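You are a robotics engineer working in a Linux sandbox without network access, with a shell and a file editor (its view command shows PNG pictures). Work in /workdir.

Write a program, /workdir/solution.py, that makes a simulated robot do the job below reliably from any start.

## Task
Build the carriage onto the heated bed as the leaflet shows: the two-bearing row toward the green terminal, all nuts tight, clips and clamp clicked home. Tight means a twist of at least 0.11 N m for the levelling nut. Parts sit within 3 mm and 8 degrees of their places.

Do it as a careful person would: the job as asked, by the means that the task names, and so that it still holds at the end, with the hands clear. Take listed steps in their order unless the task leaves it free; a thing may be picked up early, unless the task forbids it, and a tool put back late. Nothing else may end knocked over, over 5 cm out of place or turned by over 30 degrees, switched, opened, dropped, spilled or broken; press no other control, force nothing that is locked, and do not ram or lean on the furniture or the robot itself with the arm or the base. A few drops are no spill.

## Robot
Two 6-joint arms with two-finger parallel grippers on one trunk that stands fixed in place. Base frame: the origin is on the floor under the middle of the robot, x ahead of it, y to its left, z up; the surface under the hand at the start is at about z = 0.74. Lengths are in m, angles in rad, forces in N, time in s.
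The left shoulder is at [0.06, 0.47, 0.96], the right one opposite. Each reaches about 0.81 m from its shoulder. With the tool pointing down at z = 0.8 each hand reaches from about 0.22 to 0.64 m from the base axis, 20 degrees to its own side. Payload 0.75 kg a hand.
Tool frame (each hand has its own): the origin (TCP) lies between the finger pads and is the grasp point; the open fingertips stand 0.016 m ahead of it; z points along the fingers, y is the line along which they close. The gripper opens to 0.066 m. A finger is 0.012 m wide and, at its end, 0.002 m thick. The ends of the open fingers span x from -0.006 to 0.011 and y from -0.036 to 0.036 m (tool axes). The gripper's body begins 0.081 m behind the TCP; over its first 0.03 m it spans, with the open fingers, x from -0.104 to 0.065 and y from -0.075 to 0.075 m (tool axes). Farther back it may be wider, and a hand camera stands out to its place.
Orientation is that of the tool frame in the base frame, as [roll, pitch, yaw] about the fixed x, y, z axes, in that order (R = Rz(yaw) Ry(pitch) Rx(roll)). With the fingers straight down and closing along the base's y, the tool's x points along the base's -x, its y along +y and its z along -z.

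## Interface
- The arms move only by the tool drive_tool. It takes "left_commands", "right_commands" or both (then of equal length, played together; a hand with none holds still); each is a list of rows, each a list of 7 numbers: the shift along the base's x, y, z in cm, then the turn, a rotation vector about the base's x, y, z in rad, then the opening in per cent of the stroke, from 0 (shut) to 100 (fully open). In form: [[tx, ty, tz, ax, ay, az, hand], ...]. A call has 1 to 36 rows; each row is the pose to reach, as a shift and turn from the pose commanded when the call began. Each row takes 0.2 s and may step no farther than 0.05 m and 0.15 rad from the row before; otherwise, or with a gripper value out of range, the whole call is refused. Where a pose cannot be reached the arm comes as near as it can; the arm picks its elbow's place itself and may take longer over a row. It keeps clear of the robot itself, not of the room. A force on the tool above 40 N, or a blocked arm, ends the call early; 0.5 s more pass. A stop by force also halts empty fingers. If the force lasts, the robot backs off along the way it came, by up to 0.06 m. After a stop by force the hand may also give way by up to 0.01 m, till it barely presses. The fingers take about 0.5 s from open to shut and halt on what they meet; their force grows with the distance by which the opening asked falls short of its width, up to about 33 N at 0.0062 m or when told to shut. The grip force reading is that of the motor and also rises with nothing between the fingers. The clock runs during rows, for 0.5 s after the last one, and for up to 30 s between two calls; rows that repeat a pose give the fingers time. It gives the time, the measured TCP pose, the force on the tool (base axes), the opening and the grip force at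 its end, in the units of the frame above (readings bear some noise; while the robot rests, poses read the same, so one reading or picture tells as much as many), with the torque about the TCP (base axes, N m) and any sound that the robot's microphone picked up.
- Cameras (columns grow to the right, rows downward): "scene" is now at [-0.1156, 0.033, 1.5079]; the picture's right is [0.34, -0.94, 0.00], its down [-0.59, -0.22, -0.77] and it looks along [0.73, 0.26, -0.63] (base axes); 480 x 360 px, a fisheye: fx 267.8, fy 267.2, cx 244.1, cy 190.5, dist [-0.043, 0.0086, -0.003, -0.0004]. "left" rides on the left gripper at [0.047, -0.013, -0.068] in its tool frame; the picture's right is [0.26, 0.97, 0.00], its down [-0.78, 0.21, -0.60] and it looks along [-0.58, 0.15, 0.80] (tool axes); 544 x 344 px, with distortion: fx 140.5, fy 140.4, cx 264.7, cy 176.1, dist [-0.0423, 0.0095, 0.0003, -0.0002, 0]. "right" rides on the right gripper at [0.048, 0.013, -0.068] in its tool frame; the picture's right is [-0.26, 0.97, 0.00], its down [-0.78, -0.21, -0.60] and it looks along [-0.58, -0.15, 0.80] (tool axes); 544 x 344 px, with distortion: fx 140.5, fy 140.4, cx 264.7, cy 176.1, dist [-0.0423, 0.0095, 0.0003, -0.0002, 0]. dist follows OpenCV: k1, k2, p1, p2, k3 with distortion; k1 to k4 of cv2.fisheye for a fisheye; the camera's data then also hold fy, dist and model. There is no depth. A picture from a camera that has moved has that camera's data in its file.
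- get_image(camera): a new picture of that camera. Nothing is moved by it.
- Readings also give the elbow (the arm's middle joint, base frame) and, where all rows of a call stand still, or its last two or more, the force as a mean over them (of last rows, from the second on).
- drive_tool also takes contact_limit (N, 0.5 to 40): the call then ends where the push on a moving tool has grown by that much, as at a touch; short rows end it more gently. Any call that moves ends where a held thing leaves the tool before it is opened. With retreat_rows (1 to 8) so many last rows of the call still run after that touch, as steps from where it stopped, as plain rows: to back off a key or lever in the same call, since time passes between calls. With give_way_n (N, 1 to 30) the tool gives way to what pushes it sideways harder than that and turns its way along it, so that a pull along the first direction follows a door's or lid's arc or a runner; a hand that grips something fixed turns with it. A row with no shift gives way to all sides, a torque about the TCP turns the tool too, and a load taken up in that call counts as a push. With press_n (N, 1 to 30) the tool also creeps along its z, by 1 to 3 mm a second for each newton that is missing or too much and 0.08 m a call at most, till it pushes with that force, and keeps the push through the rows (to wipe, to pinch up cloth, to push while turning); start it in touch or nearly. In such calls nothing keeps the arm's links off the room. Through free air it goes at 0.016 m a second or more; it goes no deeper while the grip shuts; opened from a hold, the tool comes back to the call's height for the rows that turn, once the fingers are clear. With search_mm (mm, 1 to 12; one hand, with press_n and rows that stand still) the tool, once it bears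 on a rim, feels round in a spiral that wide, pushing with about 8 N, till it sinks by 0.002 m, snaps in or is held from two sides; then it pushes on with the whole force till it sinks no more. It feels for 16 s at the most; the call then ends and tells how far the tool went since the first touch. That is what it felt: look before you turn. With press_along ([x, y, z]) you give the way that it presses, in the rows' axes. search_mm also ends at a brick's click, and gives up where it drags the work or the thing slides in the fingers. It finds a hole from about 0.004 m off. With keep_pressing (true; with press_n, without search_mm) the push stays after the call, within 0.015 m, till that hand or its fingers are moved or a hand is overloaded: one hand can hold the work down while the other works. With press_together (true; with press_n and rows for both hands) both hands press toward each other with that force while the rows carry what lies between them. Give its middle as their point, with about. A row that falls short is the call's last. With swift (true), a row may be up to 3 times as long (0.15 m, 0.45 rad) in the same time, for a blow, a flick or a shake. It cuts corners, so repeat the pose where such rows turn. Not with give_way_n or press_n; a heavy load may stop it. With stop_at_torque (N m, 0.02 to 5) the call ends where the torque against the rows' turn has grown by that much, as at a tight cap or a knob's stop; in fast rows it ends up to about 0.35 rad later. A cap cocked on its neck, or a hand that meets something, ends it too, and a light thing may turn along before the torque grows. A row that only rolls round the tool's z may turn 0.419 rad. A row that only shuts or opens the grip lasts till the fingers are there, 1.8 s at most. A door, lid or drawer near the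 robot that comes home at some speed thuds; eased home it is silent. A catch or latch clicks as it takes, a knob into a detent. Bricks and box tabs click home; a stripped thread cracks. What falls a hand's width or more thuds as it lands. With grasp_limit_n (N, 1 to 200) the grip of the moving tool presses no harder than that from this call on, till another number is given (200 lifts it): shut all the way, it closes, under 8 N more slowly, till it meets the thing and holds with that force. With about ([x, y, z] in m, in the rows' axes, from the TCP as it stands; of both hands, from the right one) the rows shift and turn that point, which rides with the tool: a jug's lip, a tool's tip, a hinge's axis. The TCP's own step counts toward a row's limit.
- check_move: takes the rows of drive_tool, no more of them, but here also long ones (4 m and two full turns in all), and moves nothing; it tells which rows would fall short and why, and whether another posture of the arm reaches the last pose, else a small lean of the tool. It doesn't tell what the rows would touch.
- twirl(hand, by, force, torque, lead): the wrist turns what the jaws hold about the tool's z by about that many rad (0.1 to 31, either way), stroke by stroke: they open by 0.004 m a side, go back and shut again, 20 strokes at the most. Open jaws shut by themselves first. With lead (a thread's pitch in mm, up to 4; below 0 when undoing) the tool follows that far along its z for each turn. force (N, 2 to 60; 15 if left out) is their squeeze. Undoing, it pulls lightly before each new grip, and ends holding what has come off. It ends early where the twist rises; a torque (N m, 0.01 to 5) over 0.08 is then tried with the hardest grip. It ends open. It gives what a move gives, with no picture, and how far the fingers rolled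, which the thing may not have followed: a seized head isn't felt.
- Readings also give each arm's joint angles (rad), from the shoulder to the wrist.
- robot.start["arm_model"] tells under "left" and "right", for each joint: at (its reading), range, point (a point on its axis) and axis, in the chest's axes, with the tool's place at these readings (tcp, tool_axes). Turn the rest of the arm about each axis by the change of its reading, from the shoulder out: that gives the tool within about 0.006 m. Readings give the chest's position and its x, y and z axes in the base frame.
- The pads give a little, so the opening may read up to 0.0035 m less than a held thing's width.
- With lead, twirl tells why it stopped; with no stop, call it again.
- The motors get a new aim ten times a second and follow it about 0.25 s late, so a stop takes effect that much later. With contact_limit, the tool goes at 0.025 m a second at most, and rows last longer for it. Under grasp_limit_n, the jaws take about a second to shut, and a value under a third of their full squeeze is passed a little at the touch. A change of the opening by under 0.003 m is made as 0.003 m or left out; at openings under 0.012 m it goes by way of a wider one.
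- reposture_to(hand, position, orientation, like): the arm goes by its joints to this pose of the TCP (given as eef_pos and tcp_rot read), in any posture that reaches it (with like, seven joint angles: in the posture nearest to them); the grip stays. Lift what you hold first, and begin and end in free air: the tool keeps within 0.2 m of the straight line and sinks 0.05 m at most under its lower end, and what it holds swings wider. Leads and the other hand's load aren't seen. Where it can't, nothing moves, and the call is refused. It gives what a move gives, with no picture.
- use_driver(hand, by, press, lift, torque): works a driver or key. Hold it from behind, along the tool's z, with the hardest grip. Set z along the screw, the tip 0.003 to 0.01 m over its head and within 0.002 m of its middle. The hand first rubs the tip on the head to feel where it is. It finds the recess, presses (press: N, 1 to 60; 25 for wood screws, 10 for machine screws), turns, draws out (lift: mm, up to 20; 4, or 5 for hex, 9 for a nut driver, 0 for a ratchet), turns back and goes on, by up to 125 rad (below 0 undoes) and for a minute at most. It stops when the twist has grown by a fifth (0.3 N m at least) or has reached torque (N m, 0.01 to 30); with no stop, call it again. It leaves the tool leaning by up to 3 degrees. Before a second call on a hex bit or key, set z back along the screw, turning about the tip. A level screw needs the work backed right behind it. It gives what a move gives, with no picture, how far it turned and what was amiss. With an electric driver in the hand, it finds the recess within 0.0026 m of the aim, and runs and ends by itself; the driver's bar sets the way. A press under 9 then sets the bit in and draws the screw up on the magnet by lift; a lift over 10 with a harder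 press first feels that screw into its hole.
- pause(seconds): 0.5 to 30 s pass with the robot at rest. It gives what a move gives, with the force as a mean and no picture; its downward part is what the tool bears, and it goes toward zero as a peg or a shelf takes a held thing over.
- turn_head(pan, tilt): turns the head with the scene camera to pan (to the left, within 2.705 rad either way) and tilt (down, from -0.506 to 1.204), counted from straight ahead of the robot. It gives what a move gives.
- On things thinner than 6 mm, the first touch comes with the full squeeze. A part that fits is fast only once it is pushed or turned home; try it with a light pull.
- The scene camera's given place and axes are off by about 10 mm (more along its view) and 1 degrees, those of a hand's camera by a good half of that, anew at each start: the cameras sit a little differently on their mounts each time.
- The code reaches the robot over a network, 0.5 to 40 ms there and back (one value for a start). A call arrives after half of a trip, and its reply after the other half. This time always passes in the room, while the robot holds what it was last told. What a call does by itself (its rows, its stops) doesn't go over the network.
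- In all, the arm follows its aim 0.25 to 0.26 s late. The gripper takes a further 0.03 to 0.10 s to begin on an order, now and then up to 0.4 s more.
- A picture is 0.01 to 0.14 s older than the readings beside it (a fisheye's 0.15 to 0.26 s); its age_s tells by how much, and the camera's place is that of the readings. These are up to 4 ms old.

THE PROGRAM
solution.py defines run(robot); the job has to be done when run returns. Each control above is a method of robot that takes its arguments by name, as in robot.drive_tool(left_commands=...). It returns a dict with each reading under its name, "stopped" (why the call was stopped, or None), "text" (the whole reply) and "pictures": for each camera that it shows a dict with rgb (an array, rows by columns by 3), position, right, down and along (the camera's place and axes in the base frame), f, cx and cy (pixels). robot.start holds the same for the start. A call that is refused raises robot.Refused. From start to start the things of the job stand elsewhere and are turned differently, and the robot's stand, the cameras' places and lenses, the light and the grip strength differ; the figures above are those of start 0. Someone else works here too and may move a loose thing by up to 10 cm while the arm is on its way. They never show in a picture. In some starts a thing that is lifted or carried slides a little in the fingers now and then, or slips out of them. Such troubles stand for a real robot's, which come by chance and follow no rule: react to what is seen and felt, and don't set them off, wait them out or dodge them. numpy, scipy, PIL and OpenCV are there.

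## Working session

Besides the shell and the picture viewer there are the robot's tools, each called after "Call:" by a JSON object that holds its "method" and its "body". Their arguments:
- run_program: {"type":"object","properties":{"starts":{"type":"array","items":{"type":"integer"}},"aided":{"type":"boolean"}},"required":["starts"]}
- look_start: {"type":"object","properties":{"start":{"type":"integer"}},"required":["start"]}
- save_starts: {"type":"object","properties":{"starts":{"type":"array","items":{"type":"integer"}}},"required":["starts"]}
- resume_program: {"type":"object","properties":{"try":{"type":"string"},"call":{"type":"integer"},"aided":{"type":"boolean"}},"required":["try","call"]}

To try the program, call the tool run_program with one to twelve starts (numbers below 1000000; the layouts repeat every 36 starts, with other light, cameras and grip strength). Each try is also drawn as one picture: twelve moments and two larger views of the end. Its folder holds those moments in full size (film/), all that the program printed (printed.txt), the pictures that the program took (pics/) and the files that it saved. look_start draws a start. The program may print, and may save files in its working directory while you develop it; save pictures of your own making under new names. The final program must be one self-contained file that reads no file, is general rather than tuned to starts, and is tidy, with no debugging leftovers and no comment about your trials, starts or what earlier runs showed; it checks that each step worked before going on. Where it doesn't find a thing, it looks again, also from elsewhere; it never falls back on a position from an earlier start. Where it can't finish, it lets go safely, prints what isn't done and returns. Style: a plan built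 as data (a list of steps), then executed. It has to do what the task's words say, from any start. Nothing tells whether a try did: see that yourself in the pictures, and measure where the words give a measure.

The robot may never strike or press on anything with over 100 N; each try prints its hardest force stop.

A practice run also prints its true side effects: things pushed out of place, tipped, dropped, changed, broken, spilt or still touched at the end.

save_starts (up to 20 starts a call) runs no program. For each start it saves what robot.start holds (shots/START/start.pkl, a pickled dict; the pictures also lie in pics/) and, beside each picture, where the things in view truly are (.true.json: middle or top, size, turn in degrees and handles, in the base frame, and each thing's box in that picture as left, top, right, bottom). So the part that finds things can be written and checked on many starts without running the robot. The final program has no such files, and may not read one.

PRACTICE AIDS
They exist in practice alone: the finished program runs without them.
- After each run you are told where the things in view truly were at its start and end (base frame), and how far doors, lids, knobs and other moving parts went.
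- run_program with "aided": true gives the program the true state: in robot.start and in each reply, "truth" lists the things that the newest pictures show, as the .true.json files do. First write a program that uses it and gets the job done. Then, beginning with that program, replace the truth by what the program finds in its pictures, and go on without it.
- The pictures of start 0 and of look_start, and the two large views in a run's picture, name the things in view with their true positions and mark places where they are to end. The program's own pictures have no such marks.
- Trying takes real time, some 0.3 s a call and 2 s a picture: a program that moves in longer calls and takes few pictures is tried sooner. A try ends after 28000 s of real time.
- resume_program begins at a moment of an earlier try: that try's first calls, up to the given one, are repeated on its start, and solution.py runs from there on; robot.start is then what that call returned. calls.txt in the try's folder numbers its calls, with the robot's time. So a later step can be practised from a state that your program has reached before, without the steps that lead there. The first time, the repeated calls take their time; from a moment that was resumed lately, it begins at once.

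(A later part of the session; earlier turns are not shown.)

View /workdir/runs/039_start6/film.png

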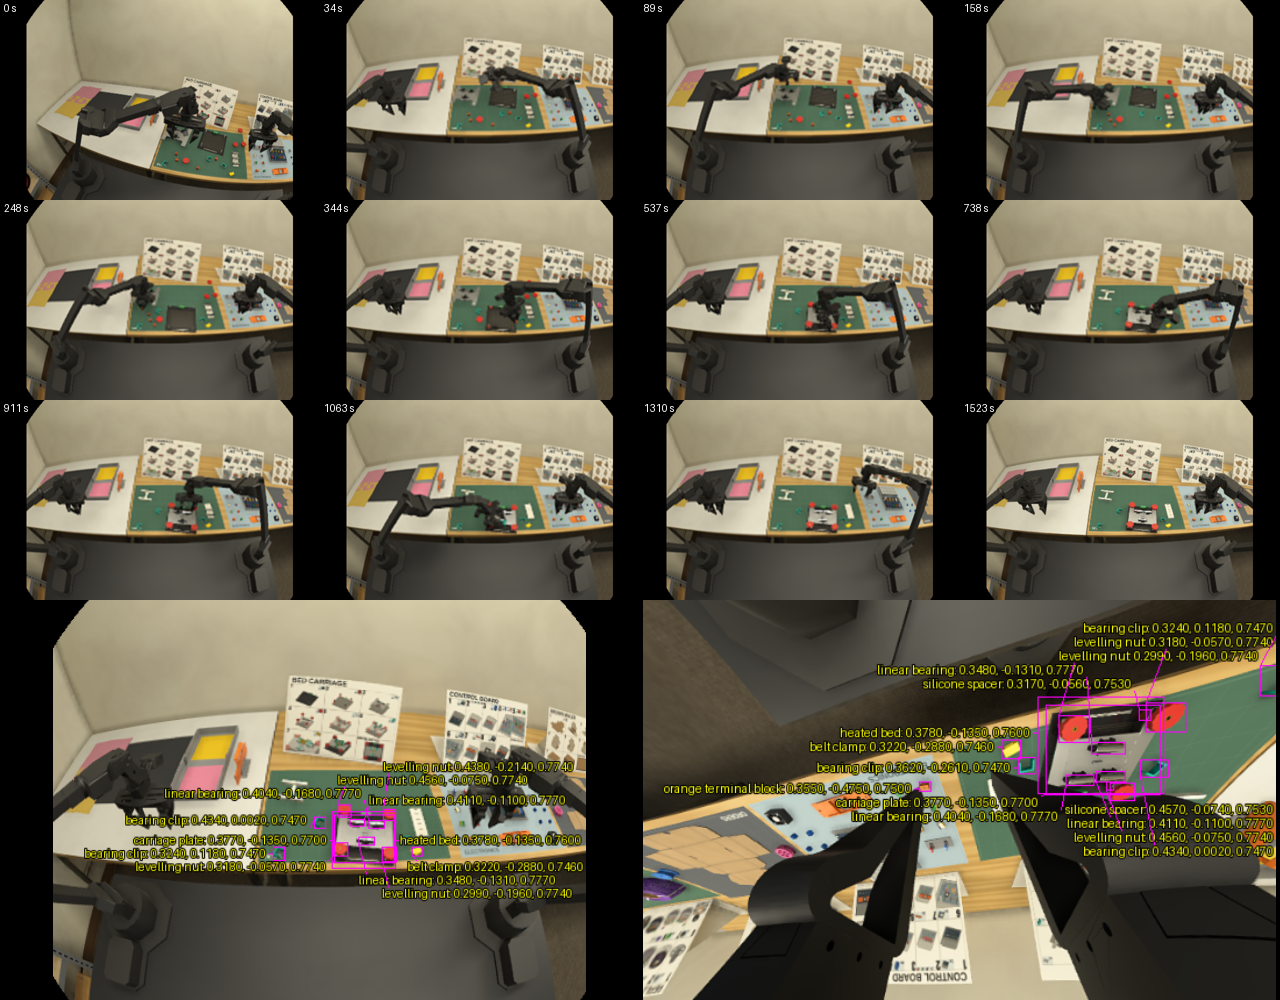

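```bash
cd /workdir; wc src/*.py; cat src/a_geometry.py src/b_pictures.py
```

```text
  138   561  4322 src/a_geometry.py
  281  1675 12990 src/b_pictures.py
  323  2197 16850 src/c_parts.py
  249  1467 12060 src/d_arm.py
  343  2367 18577 src/e_bench.py
  514  2821 26263 src/f_job.py
 1848 11088 91062 total
from collections import namedtuple
from itertools import product

import cv2
import numpy as np
from scipy.ndimage import gaussian_filter1d
from scipy.optimize import linear_sum_assignment
from scipy.spatial import cKDTree
from scipy.spatial.transform import Rotation

# ---------------------------------------------------------------- geometry

TABLE = 0.74
UP = np.array([0.0, 0.0, 1.0])
DOWN = np.diag([-1.0, 1.0, -1.0])          # tool axes with the fingers straight down


def rot_z(a):
    c, s = np.cos(a), np.sin(a)
    return np.array([[c, -s, 0], [s, c, 0], [0, 0, 1.0]])


def rot_y(a):
    c, s = np.cos(a), np.sin(a)
    return np.array([[c, 0, s], [0, 1.0, 0], [-s, 0, c]])


def rot_of(vector):
    return cv2.Rodrigues(np.asarray(vector, float))[0]


def vector_of(R):
    return Rotation.from_matrix(R).as_rotvec()


def wrap(a, period=2 * np.pi):
    return (a + period / 2) % period - period / 2


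def norm(v):
    return np.linalg.norm(v, axis=-1)


def heading(a):
    return np.array([np.cos(a), np.sin(a), 0.0])


class Pose:
    """A place p and axes R (as columns); `a @ b` chains poses or maps points."""

    def __init__(self, p=(0, 0, 0), R=None):
        self.p = np.array(p, float)
        self.R = np.eye(3) if R is None else np.array(R, float)

    def __matmul__(self, other):
        if isinstance(other, Pose):
            return Pose(self.p + self.R @ other.p, self.R @ other.R)
        return np.asarray(other, float) @ self.R.T + self.p

    def inv(self):
        return Pose(-self.R.T @ self.p, self.R.T)

    def shifted(self, d):
        return Pose(self.p + d, self.R)

    def raised(self, h):
        return Pose(self.p + h * UP, self.R)

    def turned(self, vector, about=None):
        Q = rot_of(vector)
        about = self.p if about is None else np.asarray(about, float)
        return Pose(about + Q @ (self.p - about), Q @ self.R)

    def toward(self, other, share):
        turn = rot_of(share * vector_of(other.R @ self.R.T))
        return Pose(self.p + share * (other.p - self.p), turn @ self.R)

    @property
    def yaw(self):
        return np.arctan2(self.R[1, 0], self.R[0, 0])


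def flat(x, y, yaw=0.0, z=TABLE):
    return Pose((x, y, z), rot_z(yaw))


def leeway(level, height, tilt, turn):
    """Rows of shift and turn by which a pose may be off, each as large as is likely."""
    sizes = np.array([level, level, height, tilt, tilt, turn], float)
    return np.diag(sizes)[sizes > 0]


def nudged(pose, motion):
    return pose.turned(motion[3:]).shifted(motion[:3])


def tool_pose(p, yaw, lean=0.0, toward=None):
    """Fingers down at p, the camera looking along yaw, the tips leaning toward a heading."""
    toward = yaw if toward is None else toward
    return Pose(p, rot_of(lean * heading(toward - np.pi / 2)) @ rot_z(yaw) @ DOWN)


# ---------------------------------------------------------------- arm kinematics

SHOULDER = {"left": np.array([0.06, 0.47, 0.96]), "right": np.array([0.06, -0.47, 0.96])}
UPPER_ARM, FOREARM, HAND = np.array([0.0595, 0.0, 0.3]), 0.3, 0.1998
JOINT_LOW = np.array([-3.05, -1.81, 0.40, -3.05, -1.83, -3.05])
JOINT_HIGH = np.array([3.05, 1.22, 3.10, 3.05, 2.19, 3.05])


def forward(side, q):
    upper = rot_z(q[0]) @ rot_y(q[1])
    fore = upper @ rot_y(q[2])
    R = fore @ rot_z(q[3]) @ rot_y(q[4]) @ rot_z(q[5])
    return Pose(SHOULDER[side] + upper @ UPPER_ARM + fore[:, 2] * FOREARM + R[:, 2] * HAND, R)


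def inverse(side, pose):
    """Joint angles (elbow up, wrist bent down) for a tool pose, or None."""
    w = pose.p - pose.R[:, 2] * HAND - SHOULDER[side]
    upper, crank = norm(UPPER_ARM), np.arctan2(UPPER_ARM[0], UPPER_ARM[2])
    c = (w @ w - upper ** 2 - FOREARM ** 2) / (2 * upper * FOREARM)
    if abs(c) > 1:
        return None
    bend = np.arccos(c)
    waist = np.arctan2(w[1], w[0])
    lift = (np.arctan2(norm(w[:2]), w[2]) - crank
            - np.arctan2(FOREARM * np.sin(bend), upper + FOREARM * c))
    M = (rot_z(waist) @ rot_y(lift + bend + crank)).T @ pose.R
    return np.array([waist, lift, bend + crank, np.arctan2(M[1, 2], M[0, 2]),
                     np.arccos(np.clip(M[2, 2], -1, 1)), np.arctan2(M[2, 1], -M[2, 0])])


def read_pose(reply, side):
    R = Rotation.from_euler("xyz", reply[side + "_tcp_rot"]).as_matrix()
    return Pose(reply[side + "_eef_pos"], R)


# ---------------------------------------------------------------- pictures

MAT_SIZE = np.array([0.38, 0.58])
GRID_STEP, GRID_MARGIN = 0.05, 0.0046
MAT_COLOUR = np.array([78.0, 114.0, 84.0])


def given_pose(picture):
    u, _, v = np.linalg.svd(np.array([picture[k] for k in ("right", "down", "along")], float).T)
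    return Pose(picture["position"], u @ v)


class Shot:
    """A picture with its lens and the camera's pose."""

    def __init__(self, picture, pose=None, joints=None):
        self.raw = np.asarray(picture["rgb"], np.uint8)
        self.rgb = self.raw.astype(np.float32)
        self.pose = pose or given_pose(picture)
        self.joints = joints
        self.fisheye = picture["model"] == "fisheye"
        self.f = np.array([picture["f"], picture["fy"]], float)
        self.c = np.array([picture["cx"], picture["cy"]], float) - 0.5
        self.dist = np.array(picture["dist"], float)
        self.size = np.array(self.raw.shape[1::-1])
        self.hidden = np.zeros(self.raw.shape[:2], bool)

    def project(self, points, pose=None):
        pose = pose or self.pose
        c = (points - pose.p) @ pose.R
        n = np.clip(c[..., :2] / np.maximum(c[..., 2:], 1e-4), -4, 4)
        k, r2 = self.dist, (n * n).sum(-1, keepdims=True) + 1e-12
        if self.fisheye:
            a = np.arctan(np.sqrt(r2))
            n = n * a * (1 + k[0] * a ** 2 + k[1] * a ** 4 + k[2] * a ** 6 + k[3] * a ** 8) / np.sqrt(r2)
        else:
            p = k[[3, 2]]
            n = n * (1 + k[0] * r2 + k[1] * r2 ** 2 + 2 * (n * p).sum(-1, keepdims=True)) + p * r2
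        return n * self.f + self.c

    def rays(self, uv):
        K = np.array([[self.f[0], 0, self.c[0]], [0, self.f[1], self.c[1]], [0, 0, 1]])
        uv = np.asarray(uv, float).reshape(-1, 1, 2)
        if self.fisheye:
            n = cv2.fisheye.undistortPoints(uv, K, self.dist)
        else:
            n = cv2.undistortPointsIter(uv, K, self.dist, None, None, (3, 40, 1e-7))
        return np.c_[n.reshape(-1, 2), np.ones(len(uv))] @ self.pose.R.T

    def on_plane(self, uv, z):
        d = self.rays(uv)
        return self.pose.p + d * (z - self.pose.p[2]) / np.minimum(d[:, 2:], -1e-3)

    def inside(self, uv, margin=2):
        return ((uv > margin) & (uv < self.size - 1 - margin)).all(-1)

    def hide(self, points):
        """Mark what a convex body covers."""
        points = points[((points - self.pose.p) @ self.pose.R)[:, 2] > 0.004]
        if len(points):
            mask, hull = self.hidden.astype(np.uint8), cv2.convexHull(np.round(self.project(points)).astype(np.int32))
            self.hidden = cv2.polylines(cv2.fillConvexPoly(mask, hull, 1), [hull], True, 1, 5) > 0

    def shows(self, points):
        uv = self.project(points)
        u, v = np.moveaxis(np.clip(np.round(uv), 0, self.size - 1).astype(int), -1, 0)
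        return self.inside(uv) & ~self.hidden[v, u] & ((points - self.pose.p) @ self.pose.R[:, 2] > 0.01)

    @staticmethod
    def sample(image, uv):
        flat_uv = uv.reshape(-1, 2).astype(np.float32)
        count = len(flat_uv)
        padded = np.zeros((count // 512 + 1, 512, 2), np.float32)
        padded.reshape(-1, 2)[:count] = flat_uv
        out = cv2.remap(image, padded, None, cv2.INTER_LINEAR, borderMode=cv2.BORDER_REPLICATE)
        return out.reshape((-1,) + image.shape[2:])[:count].reshape(uv.shape[:-1] + image.shape[2:])

    def profiles(self, image, ends, reach, along=8):
        """Mean profiles of an image across short pieces of line, `ends` being (n, 2, 3)."""
        share = (np.arange(along)[:, None] + 0.5) / along
        uv = self.project(ends[:, :1] + share * (ends[:, 1:] - ends[:, :1]))
        way = uv[:, -1] - uv[:, 0]
        normal = way[:, ::-1] * [-1, 1] / (norm(way)[:, None] + 1e-9)
        offsets = np.arange(-reach - 3, reach + 3.01, 0.5)
        spots = uv[:, :, None] + normal[:, None, None] * offsets[:, None]
        return self.sample(image, spots).mean(1), offsets, normal

    def balance(self, mat):
        """Scale the colours so that the mat has its reference colour; False if it is hardly seen."""
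        x, y = np.meshgrid(np.arange(0.02, 0.37, 0.006), np.arange(0.02, 0.57, 0.006))
        uv = self.project(mat @ np.c_[x.ravel(), y.ravel(), 0 * x.ravel()])
        uv = uv[self.inside(uv)]
        raw = self.raw.astype(np.float32)
        colours = self.sample(cv2.GaussianBlur(raw, (0, 0), 1.5), uv)
        r, g, b = colours.T
        green = colours[(g > 1.08 * r) & (g > 1.05 * b) & (g > 35) & (g < 2.4 * r) & (b > 0.55 * r)]
        if len(green) < 60:
            return False
        gain = (MAT_COLOUR / np.median(green, 0)).astype(np.float32)
        glare = np.clip((raw - 235) / 15, 0, 1) * (raw.min(2, keepdims=True) > 90)
        self.rgb = raw * (gain + (gain.max() - gain) * glare)
        return True

    def mat_mask(self):
        smooth = cv2.GaussianBlur(self.rgb, (0, 0), 1.2) / MAT_COLOUR.astype(np.float32) + 0.02
        r, g, b = smooth.transpose(2, 0, 1)
        return (np.abs(r / g - 1) < 0.16) & (np.abs(b / g - 1) < 0.14) & (g > 0.5) & (g < 1.6)


def peaks(response, offsets):
    """Sub-pixel offset, height and index of each row's peak, and whether it is a true peak."""
    rows = np.arange(len(response))
    j = 6 + np.argmax(response[:, 6:-6], 1)
    a, b, c = response[rows, j - 1], response[rows, j], response[rows, j + 1]
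    shift = 0.25 * (a - c) / np.minimum(a - 2 * b + c, -1e-9)
    return offsets[j] + np.clip(shift, -0.25, 0.25), b, j, (b >= a) & (b >= c)


def pieces(a, b, length):
    """The line from a to b cut into pieces of about that length, as (n, 2, 3)."""
    points = np.linspace(a, b, max(1, int(round(norm(np.subtract(b, a)) / length))) + 1)
    return np.stack([points[:-1], points[1:]], 1)


def outline(corners, length):
    return np.concatenate([pieces(a, b, length) for a, b in zip(corners, np.roll(corners, -1, 0))])


class Marks:
    """Where pieces of a model's lines were found in one picture."""

    def __init__(self, shot, points, world, offset, normal, weight=1.0):
        self.shot, self.points, self.normal = shot, points, normal
        self.weight = np.broadcast_to(weight, offset.shape)
        self.uv = shot.project(world) + offset[:, None] * normal

    def errors(self, pose, camera=None):
        miss = self.shot.project(pose @ self.points, camera) - self.uv
        return (miss * self.normal).sum(1) * self.weight


def solve(errors, x, spread, scale, rounds=6):
    """Robust Gauss-Newton; x has a prior of that spread around zero."""
    x = np.array(x, float)
    for _ in range(rounds):
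        r = errors(x)
        J = np.stack([(errors(x + 1e-5 * e) - r) / 1e-5 for e in np.eye(len(x))], 1)
        w = 1 / (1 + (r / scale) ** 2) / scale ** 2
        H = J.T @ (J * w[:, None]) + np.diag(1 / np.square(spread))
        step = np.linalg.solve(H, -J.T @ (r * w) - x / np.square(spread))
        x += step
        if np.abs(step).max() < 1e-5:
            break
    return x


# ---------------------------------------------------------------- the mat as a gauge for the arms

MAT_BORDER = outline(np.array([[0, 0, 0], [1, 0, 0], [1, 1, 0], [0, 1, 0]]) * [*MAT_SIZE, 0], 0.02)
MAT_GRID = np.concatenate(
    [pieces((x, 0.0171, 0), (x, 0.5671, 0), 0.025) for x in GRID_MARGIN + GRID_STEP * np.arange(1, 8)]
    + [pieces((0.0171, y, 0), (0.3671, y, 0), 0.025) for y in GRID_MARGIN + GRID_STEP * np.arange(1, 12)])


def in_view(shot, pose, ends, farthest, shortest=5):
    world = pose @ ends
    uv = shot.project(world)
    keep = (shot.inside(uv, 4).all(1) & (norm(world.mean(1) - shot.pose.p) < farthest)
            & (norm(uv[:, 1] - uv[:, 0]) > shortest))
    return ends[keep], world[keep]


def border_marks(shot, mat, reach):
    """The mat's edge against the wooden table."""
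    ends, world = in_view(shot, mat, MAT_BORDER, 0.45, 3)
    colours, offsets, normal = shot.profiles(shot.rgb, world, reach)
    inward = shot.project(world.mean(1) * 0.99 + 0.01 * (mat @ [*MAT_SIZE / 2, 0])) - shot.project(world.mean(1))
    flip = (inward * normal).sum(1) > 0
    colours[flip], normal[flip] = colours[flip, ::-1], -normal[flip]
    r, g, b = np.moveaxis(colours + 1, 2, 0)
    is_mat = (g > 1.2 * r) & (g > 1.15 * b) & (g > 50)
    is_wood = (r > 1.05 * g) & (r < 1.6 * g) & (g > 1.25 * b) & (r > 120)
    response = gaussian_filter1d(r, 1.5, order=1) * np.roll(is_mat, 6, 1) * np.roll(is_wood, -5, 1)
    offset, height, _, found = peaks(response, offsets)
    k = found & (height > 4)
    return Marks(shot, ends[k].mean(1), world[k].mean(1), offset[k], normal[k], 0.4)


def grid_marks(shot, mat, reach):
    """The faint lines printed on the mat."""
    if not hasattr(shot, "ridges"):
        clear = cv2.erode(shot.mat_mask().astype(np.uint8), np.ones((5, 5))).astype(np.float32)
        level = np.log(shot.rgb.sum(2) + 10)
        around = cv2.GaussianBlur(level * clear, (0, 0), 3.5) / (cv2.GaussianBlur(clear, (0, 0), 3.5) + 1e-6)
        shot.ridges = np.dstack([(level - around) * clear, clear]).astype(np.float16)
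    ends, world = in_view(shot, mat, MAT_GRID, 0.26, 8)
    both, offsets, normal = shot.profiles(shot.ridges.astype(np.float32), world, reach, 24)
    offset, height, j, found = peaks(gaussian_filter1d(both[..., 0], 1.8), offsets)
    clear = np.take_along_axis(both[..., 1], j[:, None] + np.arange(-4, 5), 1).min(1) > 0.75
    k = found & clear & (height > 0.005)
    return Marks(shot, ends[k].mean(1), world[k].mean(1), offset[k], normal[k], np.minimum(height[k] / 0.02, 1))


def find_mat(shot):
    """The mat's pose from a scene picture, to a centimetre or two, or None."""
    step = 0.004
    x, y = np.meshgrid(np.arange(0.1, 0.9, step), np.arange(-0.6, 0.6, step), indexing="ij")
    r, g, b = np.moveaxis(shot.sample(shot.rgb, shot.project(np.dstack([x, y, 0 * x + TABLE]))), 2, 0)
    green = ((g > 1.12 * r) & (g > 1.08 * b) & (g > 35)).astype(np.float32)
    best = (0.2, None)
    size = np.round(MAT_SIZE / step).astype(int)
    for yaw in np.radians(np.arange(-12, 13, 2)):
        turn = cv2.getRotationMatrix2D((green.shape[1] / 2, green.shape[0] / 2), -np.degrees(yaw), 1)
        turned = cv2.warpAffine(green, turn, green.shape[::-1])
        fill = cv2.matchTemplate(turned, np.ones(size, np.float32), cv2.TM_CCORR) / size.prod()
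        if fill.max() > best[0]:
            rows, cols = np.nonzero(fill > 0.997 * fill.max())
            col, row = cv2.invertAffineTransform(turn) @ [cols.mean(), rows.mean(), 1]
            best = (fill.max(), flat(0.1 + (row - 0.5) * step, -0.6 + (col - 0.5) * step, yaw))
    return best[1]


class Calibration:
    """An arm's joint offsets, its sag, its stand's lean and its camera's seat on the hand."""

    SPREAD = np.r_[0.02, 0.01, 0.01, 0.05, 0.05, 0.05, [0.008] * 3, 0.005, 0.005, 0.012,
                   0.005, 0.005, [0.002] * 3, 0.003, 0.003]

    def __init__(self, side, picture, tool):
        self.side, self.nominal = side, tool.inv() @ given_pose(picture)
        self.set(np.zeros(len(self.SPREAD)))

    def set(self, x):
        self.x = x
        self.mount = Pose(self.nominal.p + self.nominal.R @ x[9:12], self.nominal.R @ rot_of(x[6:9]))
        self.stand = Pose().turned([x[12], x[13], 0], SHOULDER[self.side]).shifted(x[14:17])

    def offsets(self, q):
        load = np.sin([q[1] + 0.2, q[1] + q[2]])
        return self.x[:6] + [0, self.x[17] * load[0], self.x[18] * load[1], 0, 0, 0]

    def tool(self, joints):
        return self.stand @ forward(self.side, joints + self.offsets(joints))

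    def camera(self, joints):
        return self.tool(joints) @ self.mount

    def joints_for(self, pose):
        q = inverse(self.side, self.stand.inv() @ pose)
        return None if q is None else q - self.offsets(q)


def calibrate(rigs, shots, rough_mat, reaches=(45, 25, 12, 6, 5, 3, 2, 2)):
    """Fit the arms' calibrations and the mat's pose to the mat's lines; gives the mat and the share that fits."""
    spread = np.concatenate([rig.SPREAD for rig in rigs] + [[0.03, 0.03, 0.05]])

    def unpack(x):
        for rig, part in zip(rigs, np.split(x[:-3], len(rigs))):
            rig.set(part)
        return flat(*(rough_mat.p[:2] + x[-3:-1]), rough_mat.yaw + x[-1])

    def errors(x):
        mat = unpack(x)
        return np.concatenate([m.errors(mat, rig.camera(m.shot.joints)) for rig, m in marks])

    x = np.concatenate([rig.x for rig in rigs] + [np.zeros(3)])
    for reach in reaches:
        mat, marks = unpack(x), []
        for rig in rigs:
            for shot in shots[rig.side]:
                shot.pose = rig.camera(shot.joints)
                if reach > 10:
                    shot.balance(mat)
                marks.append((rig, border_marks(shot, mat, reach)))
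                if reach < 6:
                    marks.append((rig, grid_marks(shot, mat, reach)))
        x = solve(errors, x, spread, max(0.25, reach / 10), 4)
    good = np.abs(errors(x)) < 0.5
    return unpack(x), good.mean() if good.sum() > 200 else 0.0
```

```bash
cd /workdir; cat src/c_parts.py
```

```text
# ---------------------------------------------------------------- shapes of the small parts

def prism(section, low, high, axis=2, tone=1.0):
    """Faces (corners in mm, tone) of an anticlockwise section drawn out along an axis."""
    rings = [np.roll(np.c_[section, np.full(len(section), z)], axis + 1, 1) for z in (low, high)]
    sides = [np.array([rings[0][i - 1], rings[0][i], rings[1][i], rings[1][i - 1]]) for i in range(len(section))]
    return [(face, tone) for face in [rings[0][::-1], rings[1]] + sides]


def disc(radius, count=16, lobes=0.0):
    a = np.arange(count) * 2 * np.pi / count
    return np.c_[np.cos(a), np.sin(a)] * (radius + lobes * np.cos(12 * a))[:, None]


def rectangle(x0, x1, y0, y1):
    return np.array([[x0, y0], [x1, y0], [x1, y1], [x0, y1]], float)


def cloud(faces, step=3.0):
    """Points (m) along the faces' edges and diagonals."""
    lines = [(a, b) for face, _ in faces for i, a in enumerate(face) for b in (face[i - 1], face.mean(0))]
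    points = np.concatenate([np.linspace(a, b, int(norm(b - a) / step) + 2) for a, b in lines])
    return points[np.unique(np.round(points / step * 1.5), axis=0, return_index=True)[1]] / 1000


def redness(rgb):
    r, g, b = np.moveaxis(rgb, -1, 0)
    return r - 1.35 * g


def tealness(rgb):
    r, g, b = np.moveaxis(rgb, -1, 0)
    return np.minimum((g + b) / 2 - 1.45 * r, 4 * g - 3.6 * b)


def yellowness(rgb):
    r, g, b = np.moveaxis(rgb, -1, 0)
    return np.minimum(r, 3 * g - 2 * r) - 1.5 * b


def woodiness(rgb):
    r, g, b = np.moveaxis(rgb, -1, 0)
    return (r > 1.05 * g) & (r < 1.6 * g) & (g > 1.25 * b) & (r > 120)


def greyness(rgb):
    r, g, b = np.moveaxis(rgb, -1, 0)
    return 4 * np.minimum(b - 0.76 * g, r - 0.84 * g)


class Kind:
    """A kind of small part: its faces and colour, and the ways it can lie on the table."""

    def __init__(self, name, count, colour, faces, marks, rests):
        self.name, self.count, self.colour = name, count, colour
        self.points = cloud(faces)
        self.radius = norm(self.points).max()
        self.rests = [Pose((0, 0, TABLE - (self.points @ R[2]).min()), R) for R in map(rot_of, rests)]
        self.layers = np.r_[np.zeros(len(faces)), np.ones(len(marks))]
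        faces, tones = zip(*(faces + marks))
        self.corners = np.concatenate(faces) / 1000
        self.splits = np.cumsum([len(face) for face in faces])[:-1]
        self.middles = np.array([face.mean(0) for face in faces]) / 1000
        normals = np.array([np.cross(face, np.roll(face, -1, 0)).sum(0) for face in faces])
        self.normals = normals / norm(normals)[:, None]
        shades = np.eye(len(faces)) if colour is greyness else np.c_[np.ones(len(faces)), self.normals] * np.c_[list(tones)]
        self.paints = np.pad(np.c_[np.ones(len(faces)), shades], ((1, 0), (0, 0))).astype(np.float32)

    def draw(self, shot, pose, corner, size, fine=4):
        """The part in a window of a picture: per pixel its cover, then the terms of its shading."""
        rays = self.middles - pose.inv() @ shot.pose.p
        uv = np.round(((shot.project(pose @ self.corners) - corner + 0.5) * fine - 0.5) * 16).astype(np.int32)
        outlines = np.split(uv, self.splits)
        labels = np.zeros((size[1] * fine, size[0] * fine), np.uint8)
        for i in np.argsort(self.layers - norm(rays)):
            if rays[i] @ self.normals[i] < 0:
                cv2.fillPoly(labels, [outlines[i]], int(i) + 1, cv2.LINE_8, 4)
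        return cv2.resize(self.paints.take(labels, 0), tuple(size), interpolation=cv2.INTER_AREA)

    def fit(self, shots, pose, motions, stages=((2.0, 0.008), (1.2, 0.005), (0.7, 0.003), (0.7, 0.003))):
        """Move the pose until the drawn part matches the pictures; gives it and the agreement, 0 to 1."""
        x = np.zeros(len(motions))
        for blur, margin in stages:
            windows = [w for w in (Window(self, s, nudged(pose, x @ motions), blur, margin) for s in shots) if w.shown > 0.3]
            if not windows:
                return pose, 0.0

            def errors(x):
                return np.concatenate([w.errors(nudged(pose, x @ motions)) for w in windows])

            steps = 0.0005 * blur / (norm(motions[:, :3]) + self.radius * norm(motions[:, 3:]))
            J = np.stack([(errors(x + e) - errors(x - e)) / 2 for e in np.diag(steps)], 1) / steps
            change = np.linalg.solve(J.T @ J + 0.002 * np.eye(len(x)), -J.T @ errors(x) - 0.002 * x)
            x = x + np.clip(change, -4 * steps, 4 * steps)
        pose = nudged(pose, x @ motions)
        return pose, np.median([w.agreement(pose) for w in windows])


QUARTER = np.pi / 2
CLIP_SECTION = np.array([[14.5, -12], [14.5, 12], [-14.5, 12], [-14.5, -12], [-13, -12], [-11, -10], [-11, 8],
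                         [11, 8], [11, -10], [13, -12]])
SPACER = Kind("spacer", 4, redness, prism(disc(7.5), -9, 9), prism(disc(2.75, 8), -9, 9, tone=0.1)[:2],
              [(0, 0, 0), (0, QUARTER, 0)])
NUT = Kind("nut", 4, redness, prism(disc(7), -8.5, -1.5) + prism(disc(18.9, 24), -1.5, 8.5),
           prism(disc(4, 8), -8.5, 8.5, tone=0.0)[:2], [(0, 0, 0), (0, np.pi, 0)])
BEARING = Kind("bearing", 3, greyness, prism(disc(7.5), -22.5, 22.5, 0), prism(disc(6, 8), -22.5, 22.5, 0, 0.0)[:2],
               [(0, 0, 0), (0, QUARTER, 0)])
CLIP = Kind("clip", 3, tealness, prism(CLIP_SECTION, -7, 7, 0), [],
            [(0, QUARTER, 0), (0, 0, 0), (0, np.pi, 0), (QUARTER, 0, 0)])
CLAMP = Kind("clamp", 1, yellowness, prism(rectangle(-15, 15, -6, 6), -9, 9),
             prism(rectangle(-9, 9, -3.5, 3.5), -9, 0, tone=0.4)[:1] + prism(rectangle(-15, 15, -1.5, 1.5), 0, 9, tone=0.4)[1:2]
             + prism(rectangle(-1.5, 1.5, 2, 9), -15, 15, 0, 0.4)[:2],
             [(QUARTER, 0, 0), (0, 0, 0), (0, np.pi, 0), (0, QUARTER, 0)])
KINDS = [NUT, SPACER, CLIP, CLAMP, BEARING]


# ---------------------------------------------------------------- finding the small parts

def blurred(image, sigma):
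    return cv2.GaussianBlur(image.astype(np.float32), (0, 0), sigma).reshape(image.shape)


class Window:
    """The surroundings of a part in one picture, to be compared with drawings of it."""

    def __init__(self, kind, shot, pose, blur, margin):
        uv = shot.project(pose @ kind.corners)
        margin = int(margin * shot.f[0] / norm(pose.p - shot.pose.p) + 3)
        self.kind, self.shot, self.blur = kind, shot, blur
        self.corner = np.clip(np.floor(uv.min(0)) - margin, 0, shot.size - 4).astype(int)
        end = np.clip(np.ceil(uv.max(0)) + margin + 1, self.corner + 4, shot.size).astype(int)
        self.size, cut = end - self.corner, np.s_[self.corner[1]:end[1], self.corner[0]:end[0]]
        hull = cv2.convexHull(np.round(uv - self.corner).astype(np.int32))
        inner = cv2.fillConvexPoly(np.zeros(self.size[::-1], np.uint8), hull, 1)
        score = kind.colour(shot.rgb[cut])
        if kind is BEARING:
            self.image, around, seen = shot.rgb[cut], cv2.erode(1 - inner, np.ones((3, 3))), ~shot.hidden[cut]
        else:
            self.image, around = score[..., None], cv2.dilate(score, np.ones((3, 3))) < 0
            seen = ~shot.hidden[cut] | (cv2.erode(score, np.ones((3, 3))) > 12)
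        weight = [blurred(around[..., None] * a, 2) + 1e-3 * blurred(around[..., None] * a, 9) for a in (self.image, 1)]
        self.back = weight[0] / (weight[1] + 1e-9)
        self.shown = (seen * inner).sum() / max(cv2.contourArea(hull), inner.sum(), 1)
        self.used = (seen & (cv2.polylines(inner, [hull], True, 1, 2 * margin) > 0))[..., None]
        self.energy = (self.compare(self.back) ** 2).sum()
        self.scale = np.sqrt(self.energy + 20 * self.used.sum() + 1)

    def compare(self, drawn):
        return blurred((np.maximum(drawn, 0) - np.maximum(self.image, 0)) * self.used, self.blur).ravel()

    def errors(self, pose):
        drawn = blurred(self.kind.draw(self.shot, pose, self.corner, self.size), 0.7 if self.kind is BEARING else 1.0)
        behind = (1 - drawn[..., :1]) * self.back
        used = self.used[..., 0] & (drawn[..., 0] > 0.3)
        A = drawn[used, 1:].astype(float)
        shading = np.linalg.solve(A.T @ A + 0.5 * np.eye(A.shape[1]), A.T @ (self.image - behind)[used])
        return self.compare(drawn[..., 1:] @ shading + behind) / self.scale

    def agreement(self, pose):
        return (self.energy / self.scale ** 2 - (self.errors(pose) ** 2).sum()) / max(self.energy / self.scale ** 2, 0.7)


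def clearest(shots, point, radius, count, farthest=0.3):
    """The nearest pictures that show a ball round the point."""
    ball = point + radius * np.r_[np.eye(3), -np.eye(3)[:2], np.zeros((1, 3))]
    near = [s for s in shots if norm(s.pose.p - point) < farthest and s.shows(ball).all()]
    return sorted(near, key=lambda s: norm(s.pose.p - point))[:count]


def sliding(kind, pose):
    """The motions that show in a part which lies on something level."""
    spins = kind in (SPACER, NUT) and abs(pose.R[2, 2]) > 0.9 or kind is BEARING and abs(pose.R[2, 0]) > 0.9
    return leeway(0.01, 0, 0, 0 if spins else 0.3)


def recognise(kind, shots, spot, rests):
    """The best fitting pose of a part near a spot, and its fit."""
    shots = clearest(shots, np.r_[spot, rests[0].p[2]], 0.7 * kind.radius, 4)
    if not shots:
        return None, 0.0
    tried = []
    for rest in rests:
        turns = 1 if len(sliding(kind, rest)) == 2 else 16
        poses = [flat(*spot, a, 0) @ rest for a in np.arange(turns) * 2 * np.pi / turns]
        windows = [Window(kind, s, poses[0], 1.5, 0.012) for s in shots]
        poses.sort(key=lambda pose: -sum(w.agreement(pose) for w in windows))
        tried += [kind.fit(shots, pose, sliding(kind, rest)) for pose in poses[:4]]
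    return max(tried, key=lambda t: t[1])


class Map:
    """A grid over the table, for pictures laid flat on a level plane."""

    STEP = 0.002
    X, Y = np.meshgrid(np.arange(0.16, 0.84, STEP), np.arange(-0.56, 0.56, STEP), indexing="ij")
    XY = np.dstack([X, Y])

    @staticmethod
    def mosaic(shots, z, farthest=0.3):
        """Each cell's median colour over the pictures that show it; the mat's colour where none does."""
        points = np.dstack([Map.XY, 0 * Map.X + z])
        layers = np.full((len(shots), *points.shape), 999, np.int16)
        for shot, layer in zip(shots, layers):
            near = norm(points - shot.pose.p) < min(farthest, 2.2 * (shot.pose.p[2] - z))
            near[near] = shot.shows(points[near])
            layer[near] = shot.sample(shot.rgb, shot.project(points[near])).round()
        layers.sort(0)
        count = (layers < 999).sum(0)[None]
        middle = sum(np.take_along_axis(layers, i, 0)[0] for i in ((count - 1) // 2, count // 2)) / 2
        return np.where(count[0] > 0, middle, MAT_COLOUR).astype(np.float32), count[0, ..., 0] > 0


def find_parts(kind, shots, mosaic, region, known, rests=None, least=0.8):
    """Poses of the parts of a kind that lie in a region of the map, apart from known ones; best first."""
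    blobs = cv2.GaussianBlur(np.clip(kind.colour(mosaic), 0, 30), (0, 0), 0.55 * kind.radius / Map.STEP) * region
    for point, radius in known:
        blobs[norm(Map.XY - point[:2]) < radius] = 0
    found = []
    for _ in range(kind.count + 6):
        if blobs.max() < (14 if kind is NUT else 2.5):
            break
        spot = Map.XY.reshape(-1, 2)[np.argmax(blobs)]
        blobs[norm(Map.XY - spot) < 1.5 * kind.radius] = 0
        pose, fit = recognise(kind, shots, spot, rests or kind.rests[:1])
        if fit > least and all(norm((pose.p - other.p)[:2]) > 0.8 * kind.radius for other, _ in found):
            found.append((pose, fit))
    return sorted(found, key=lambda t: -t[1])


# ---------------------------------------------------------------- the bed, the plate and the bearings' rack

SCREWS = np.array([[-0.07, -0.07, 0], [0.07, -0.07, 0], [0.07, 0.07, 0], [-0.07, 0.07, 0]])
CRADLES = np.array([[-0.03, 0.03, 0], [0.03, 0.03, 0], [0, -0.03, 0]])
TERMINAL = rectangle(-15, 15, 70, 82)
H_OUTLINE = np.array([[57, -47.5], [57, -83], [83, -83], [83, 83], [57, 83], [57, 47.5]])
CROSS_OUTLINE = np.array([[10, -11], [10, -4], [26, -4], [26, 4], [10, 4], [10, 11]])


def greenness(rgb):
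    r, g, b = np.moveaxis(rgb, -1, 0)
    return np.minimum(g - 1.7 * b, g - 1.5 * r)


def lightness(rgb):
    return np.clip(greyness(rgb) / 20, 0, 1) * np.clip((rgb[..., 1] - 85) / 25, 0, 1)


def darkness(rgb):
    return np.clip(greyness(rgb) / 8 + 0.5, 0, 1) * np.clip((115 - rgb[..., 1]) / 25, 0, 1)


class Board:
    """A flat thing: patches (outline in mm, colour test, weight) to find it by, and edges to fit it by."""

    def __init__(self, name, top, patches, edges):
        self.name, self.top, self.patches, self.count = name, top, patches, 1
        self.edges = np.concatenate([outline(np.c_[corners, np.full(len(corners), z)] / 1000, 0.012) for corners, z in edges])

    def locate(self, mosaic, region):
        """The best matching place in a mosaic, and how well it matches (0 to 1)."""
        tests = {test: test(mosaic).clip(0, 1).astype(np.float32) for _, test, _ in self.patches}
        best, half = (None, 0.0), 68
        for yaw in np.radians(np.arange(0, 360, 4)):
            stencils = {test: np.zeros((2 * half + 1,) * 2, np.float32) for test in tests}
            for corners, test, weight in self.patches:
                cells = (corners @ rot_z(yaw)[:2, :2].T / 1000 / Map.STEP + half)[:, ::-1]
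                cv2.fillPoly(stencils[test], [np.round(cells * 16).astype(np.int32)], weight, cv2.LINE_8, 4)
            total = sum(stencil.clip(0).sum() for stencil in stencils.values())
            fit = sum(cv2.filter2D(tests[t], -1, stencils[t], borderType=cv2.BORDER_CONSTANT) for t in tests) * region / total
            if fit.max() > best[1]:
                best = (flat(*Map.XY.reshape(-1, 2)[np.argmax(fit)], yaw, self.top), fit.max())
        return best

    def marks(self, shot, pose, reach):
        """Where the picture shows the edges that face away from the camera or lie right under it."""
        ends, world = in_view(shot, pose, self.edges, 0.26, 3)
        outward = np.cross(world[:, 1] - world[:, 0], pose.R[:, 2])
        facing = ((shot.pose.p - world[:, 0]) * outward).sum(1) / norm(outward) / norm(shot.pose.p - world[:, 0])
        keep = shot.shows(world).all(1)
        ends, world, facing = ends[keep], world[keep], facing[keep]
        colours, offsets, normal = shot.profiles(np.sqrt(shot.rgb + 10), world, reach)
        offset, height, _, found = peaks(norm(gaussian_filter1d(colours, 1.5, axis=1, order=1)), offsets)
        weight = np.minimum(height / 0.6, 1) * np.where(facing < 0.1, 1, 0.25)
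        k = found & (height > 0.2)
        return Marks(shot, ends[k].mean(1), world[k].mean(1), offset[k], normal[k], weight[k])

    def shown(self, shots, pose):
        """How many pieces of its edges the pictures show, along its x and along its y."""
        counts = np.zeros(2)
        for shot in shots:
            ends, world = in_view(shot, pose, self.edges, 0.26, 3)
            counts += (ends[:, 0, :2] != ends[:, 1, :2])[shot.shows(world).all(1)].sum(0)
        return counts

    def fit(self, shots, pose, motions, reaches=(9, 5, 3, 2)):
        """Move the pose until the edges match the pictures; gives it and the share of those in view that do."""
        def errors(x):
            return np.concatenate([m.errors(nudged(pose, x @ motions)) for m in marks])

        x = np.zeros(len(motions))
        for reach in reaches:
            marks = [self.marks(shot, nudged(pose, x @ motions), reach) for shot in shots]
            if sum(len(m.uv) for m in marks) < 12:
                return pose, 0.0
            x = solve(errors, x, np.ones(len(x)), max(0.3, reach / 8), 4)
        found = nudged(pose, x @ motions)
        self.last = marks  #D
        return found, (np.abs(errors(x)) < 0.6).sum() / max(self.shown(shots, found).sum(), 12)


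PLATE_OUTLINE = np.r_[H_OUTLINE, -H_OUTLINE]
CRADLE_OUTLINES = [np.r_[CROSS_OUTLINE, -CROSS_OUTLINE] + 1000 * c[:2] for c in CRADLES]
BED = Board("bed", TABLE + 0.003,
            [(rectangle(-96, 96, -96, 96), darkness, -1), (rectangle(-90, 90, -90, 90), darkness, 1), (TERMINAL, greenness, 10)],
            [(rectangle(-90, 90, -90, 90), 0)])
PLATE = Board("plate", TABLE + 0.0172,
              [(rectangle(-89, 89, -89, 89), lightness, -0.5), (PLATE_OUTLINE, lightness, 1)]
              + [(c, lightness, -2) for c in CRADLE_OUTLINES] + [(c, darkness, 4) for c in CRADLE_OUTLINES],
              [(PLATE_OUTLINE, 0)])
RACK = Board("rack", TABLE + 0.0045,
             [(rectangle(-68, 68, -34, 34), lightness, -1), (rectangle(-56, 56, -20, 20), lightness, 1)]
             + [(rectangle(x - 7, x + 7, -22, 22), lightness, 1) for x in (-40, 0, 40)],
             [(rectangle(-56, 56, -20, 20), 0)])
```

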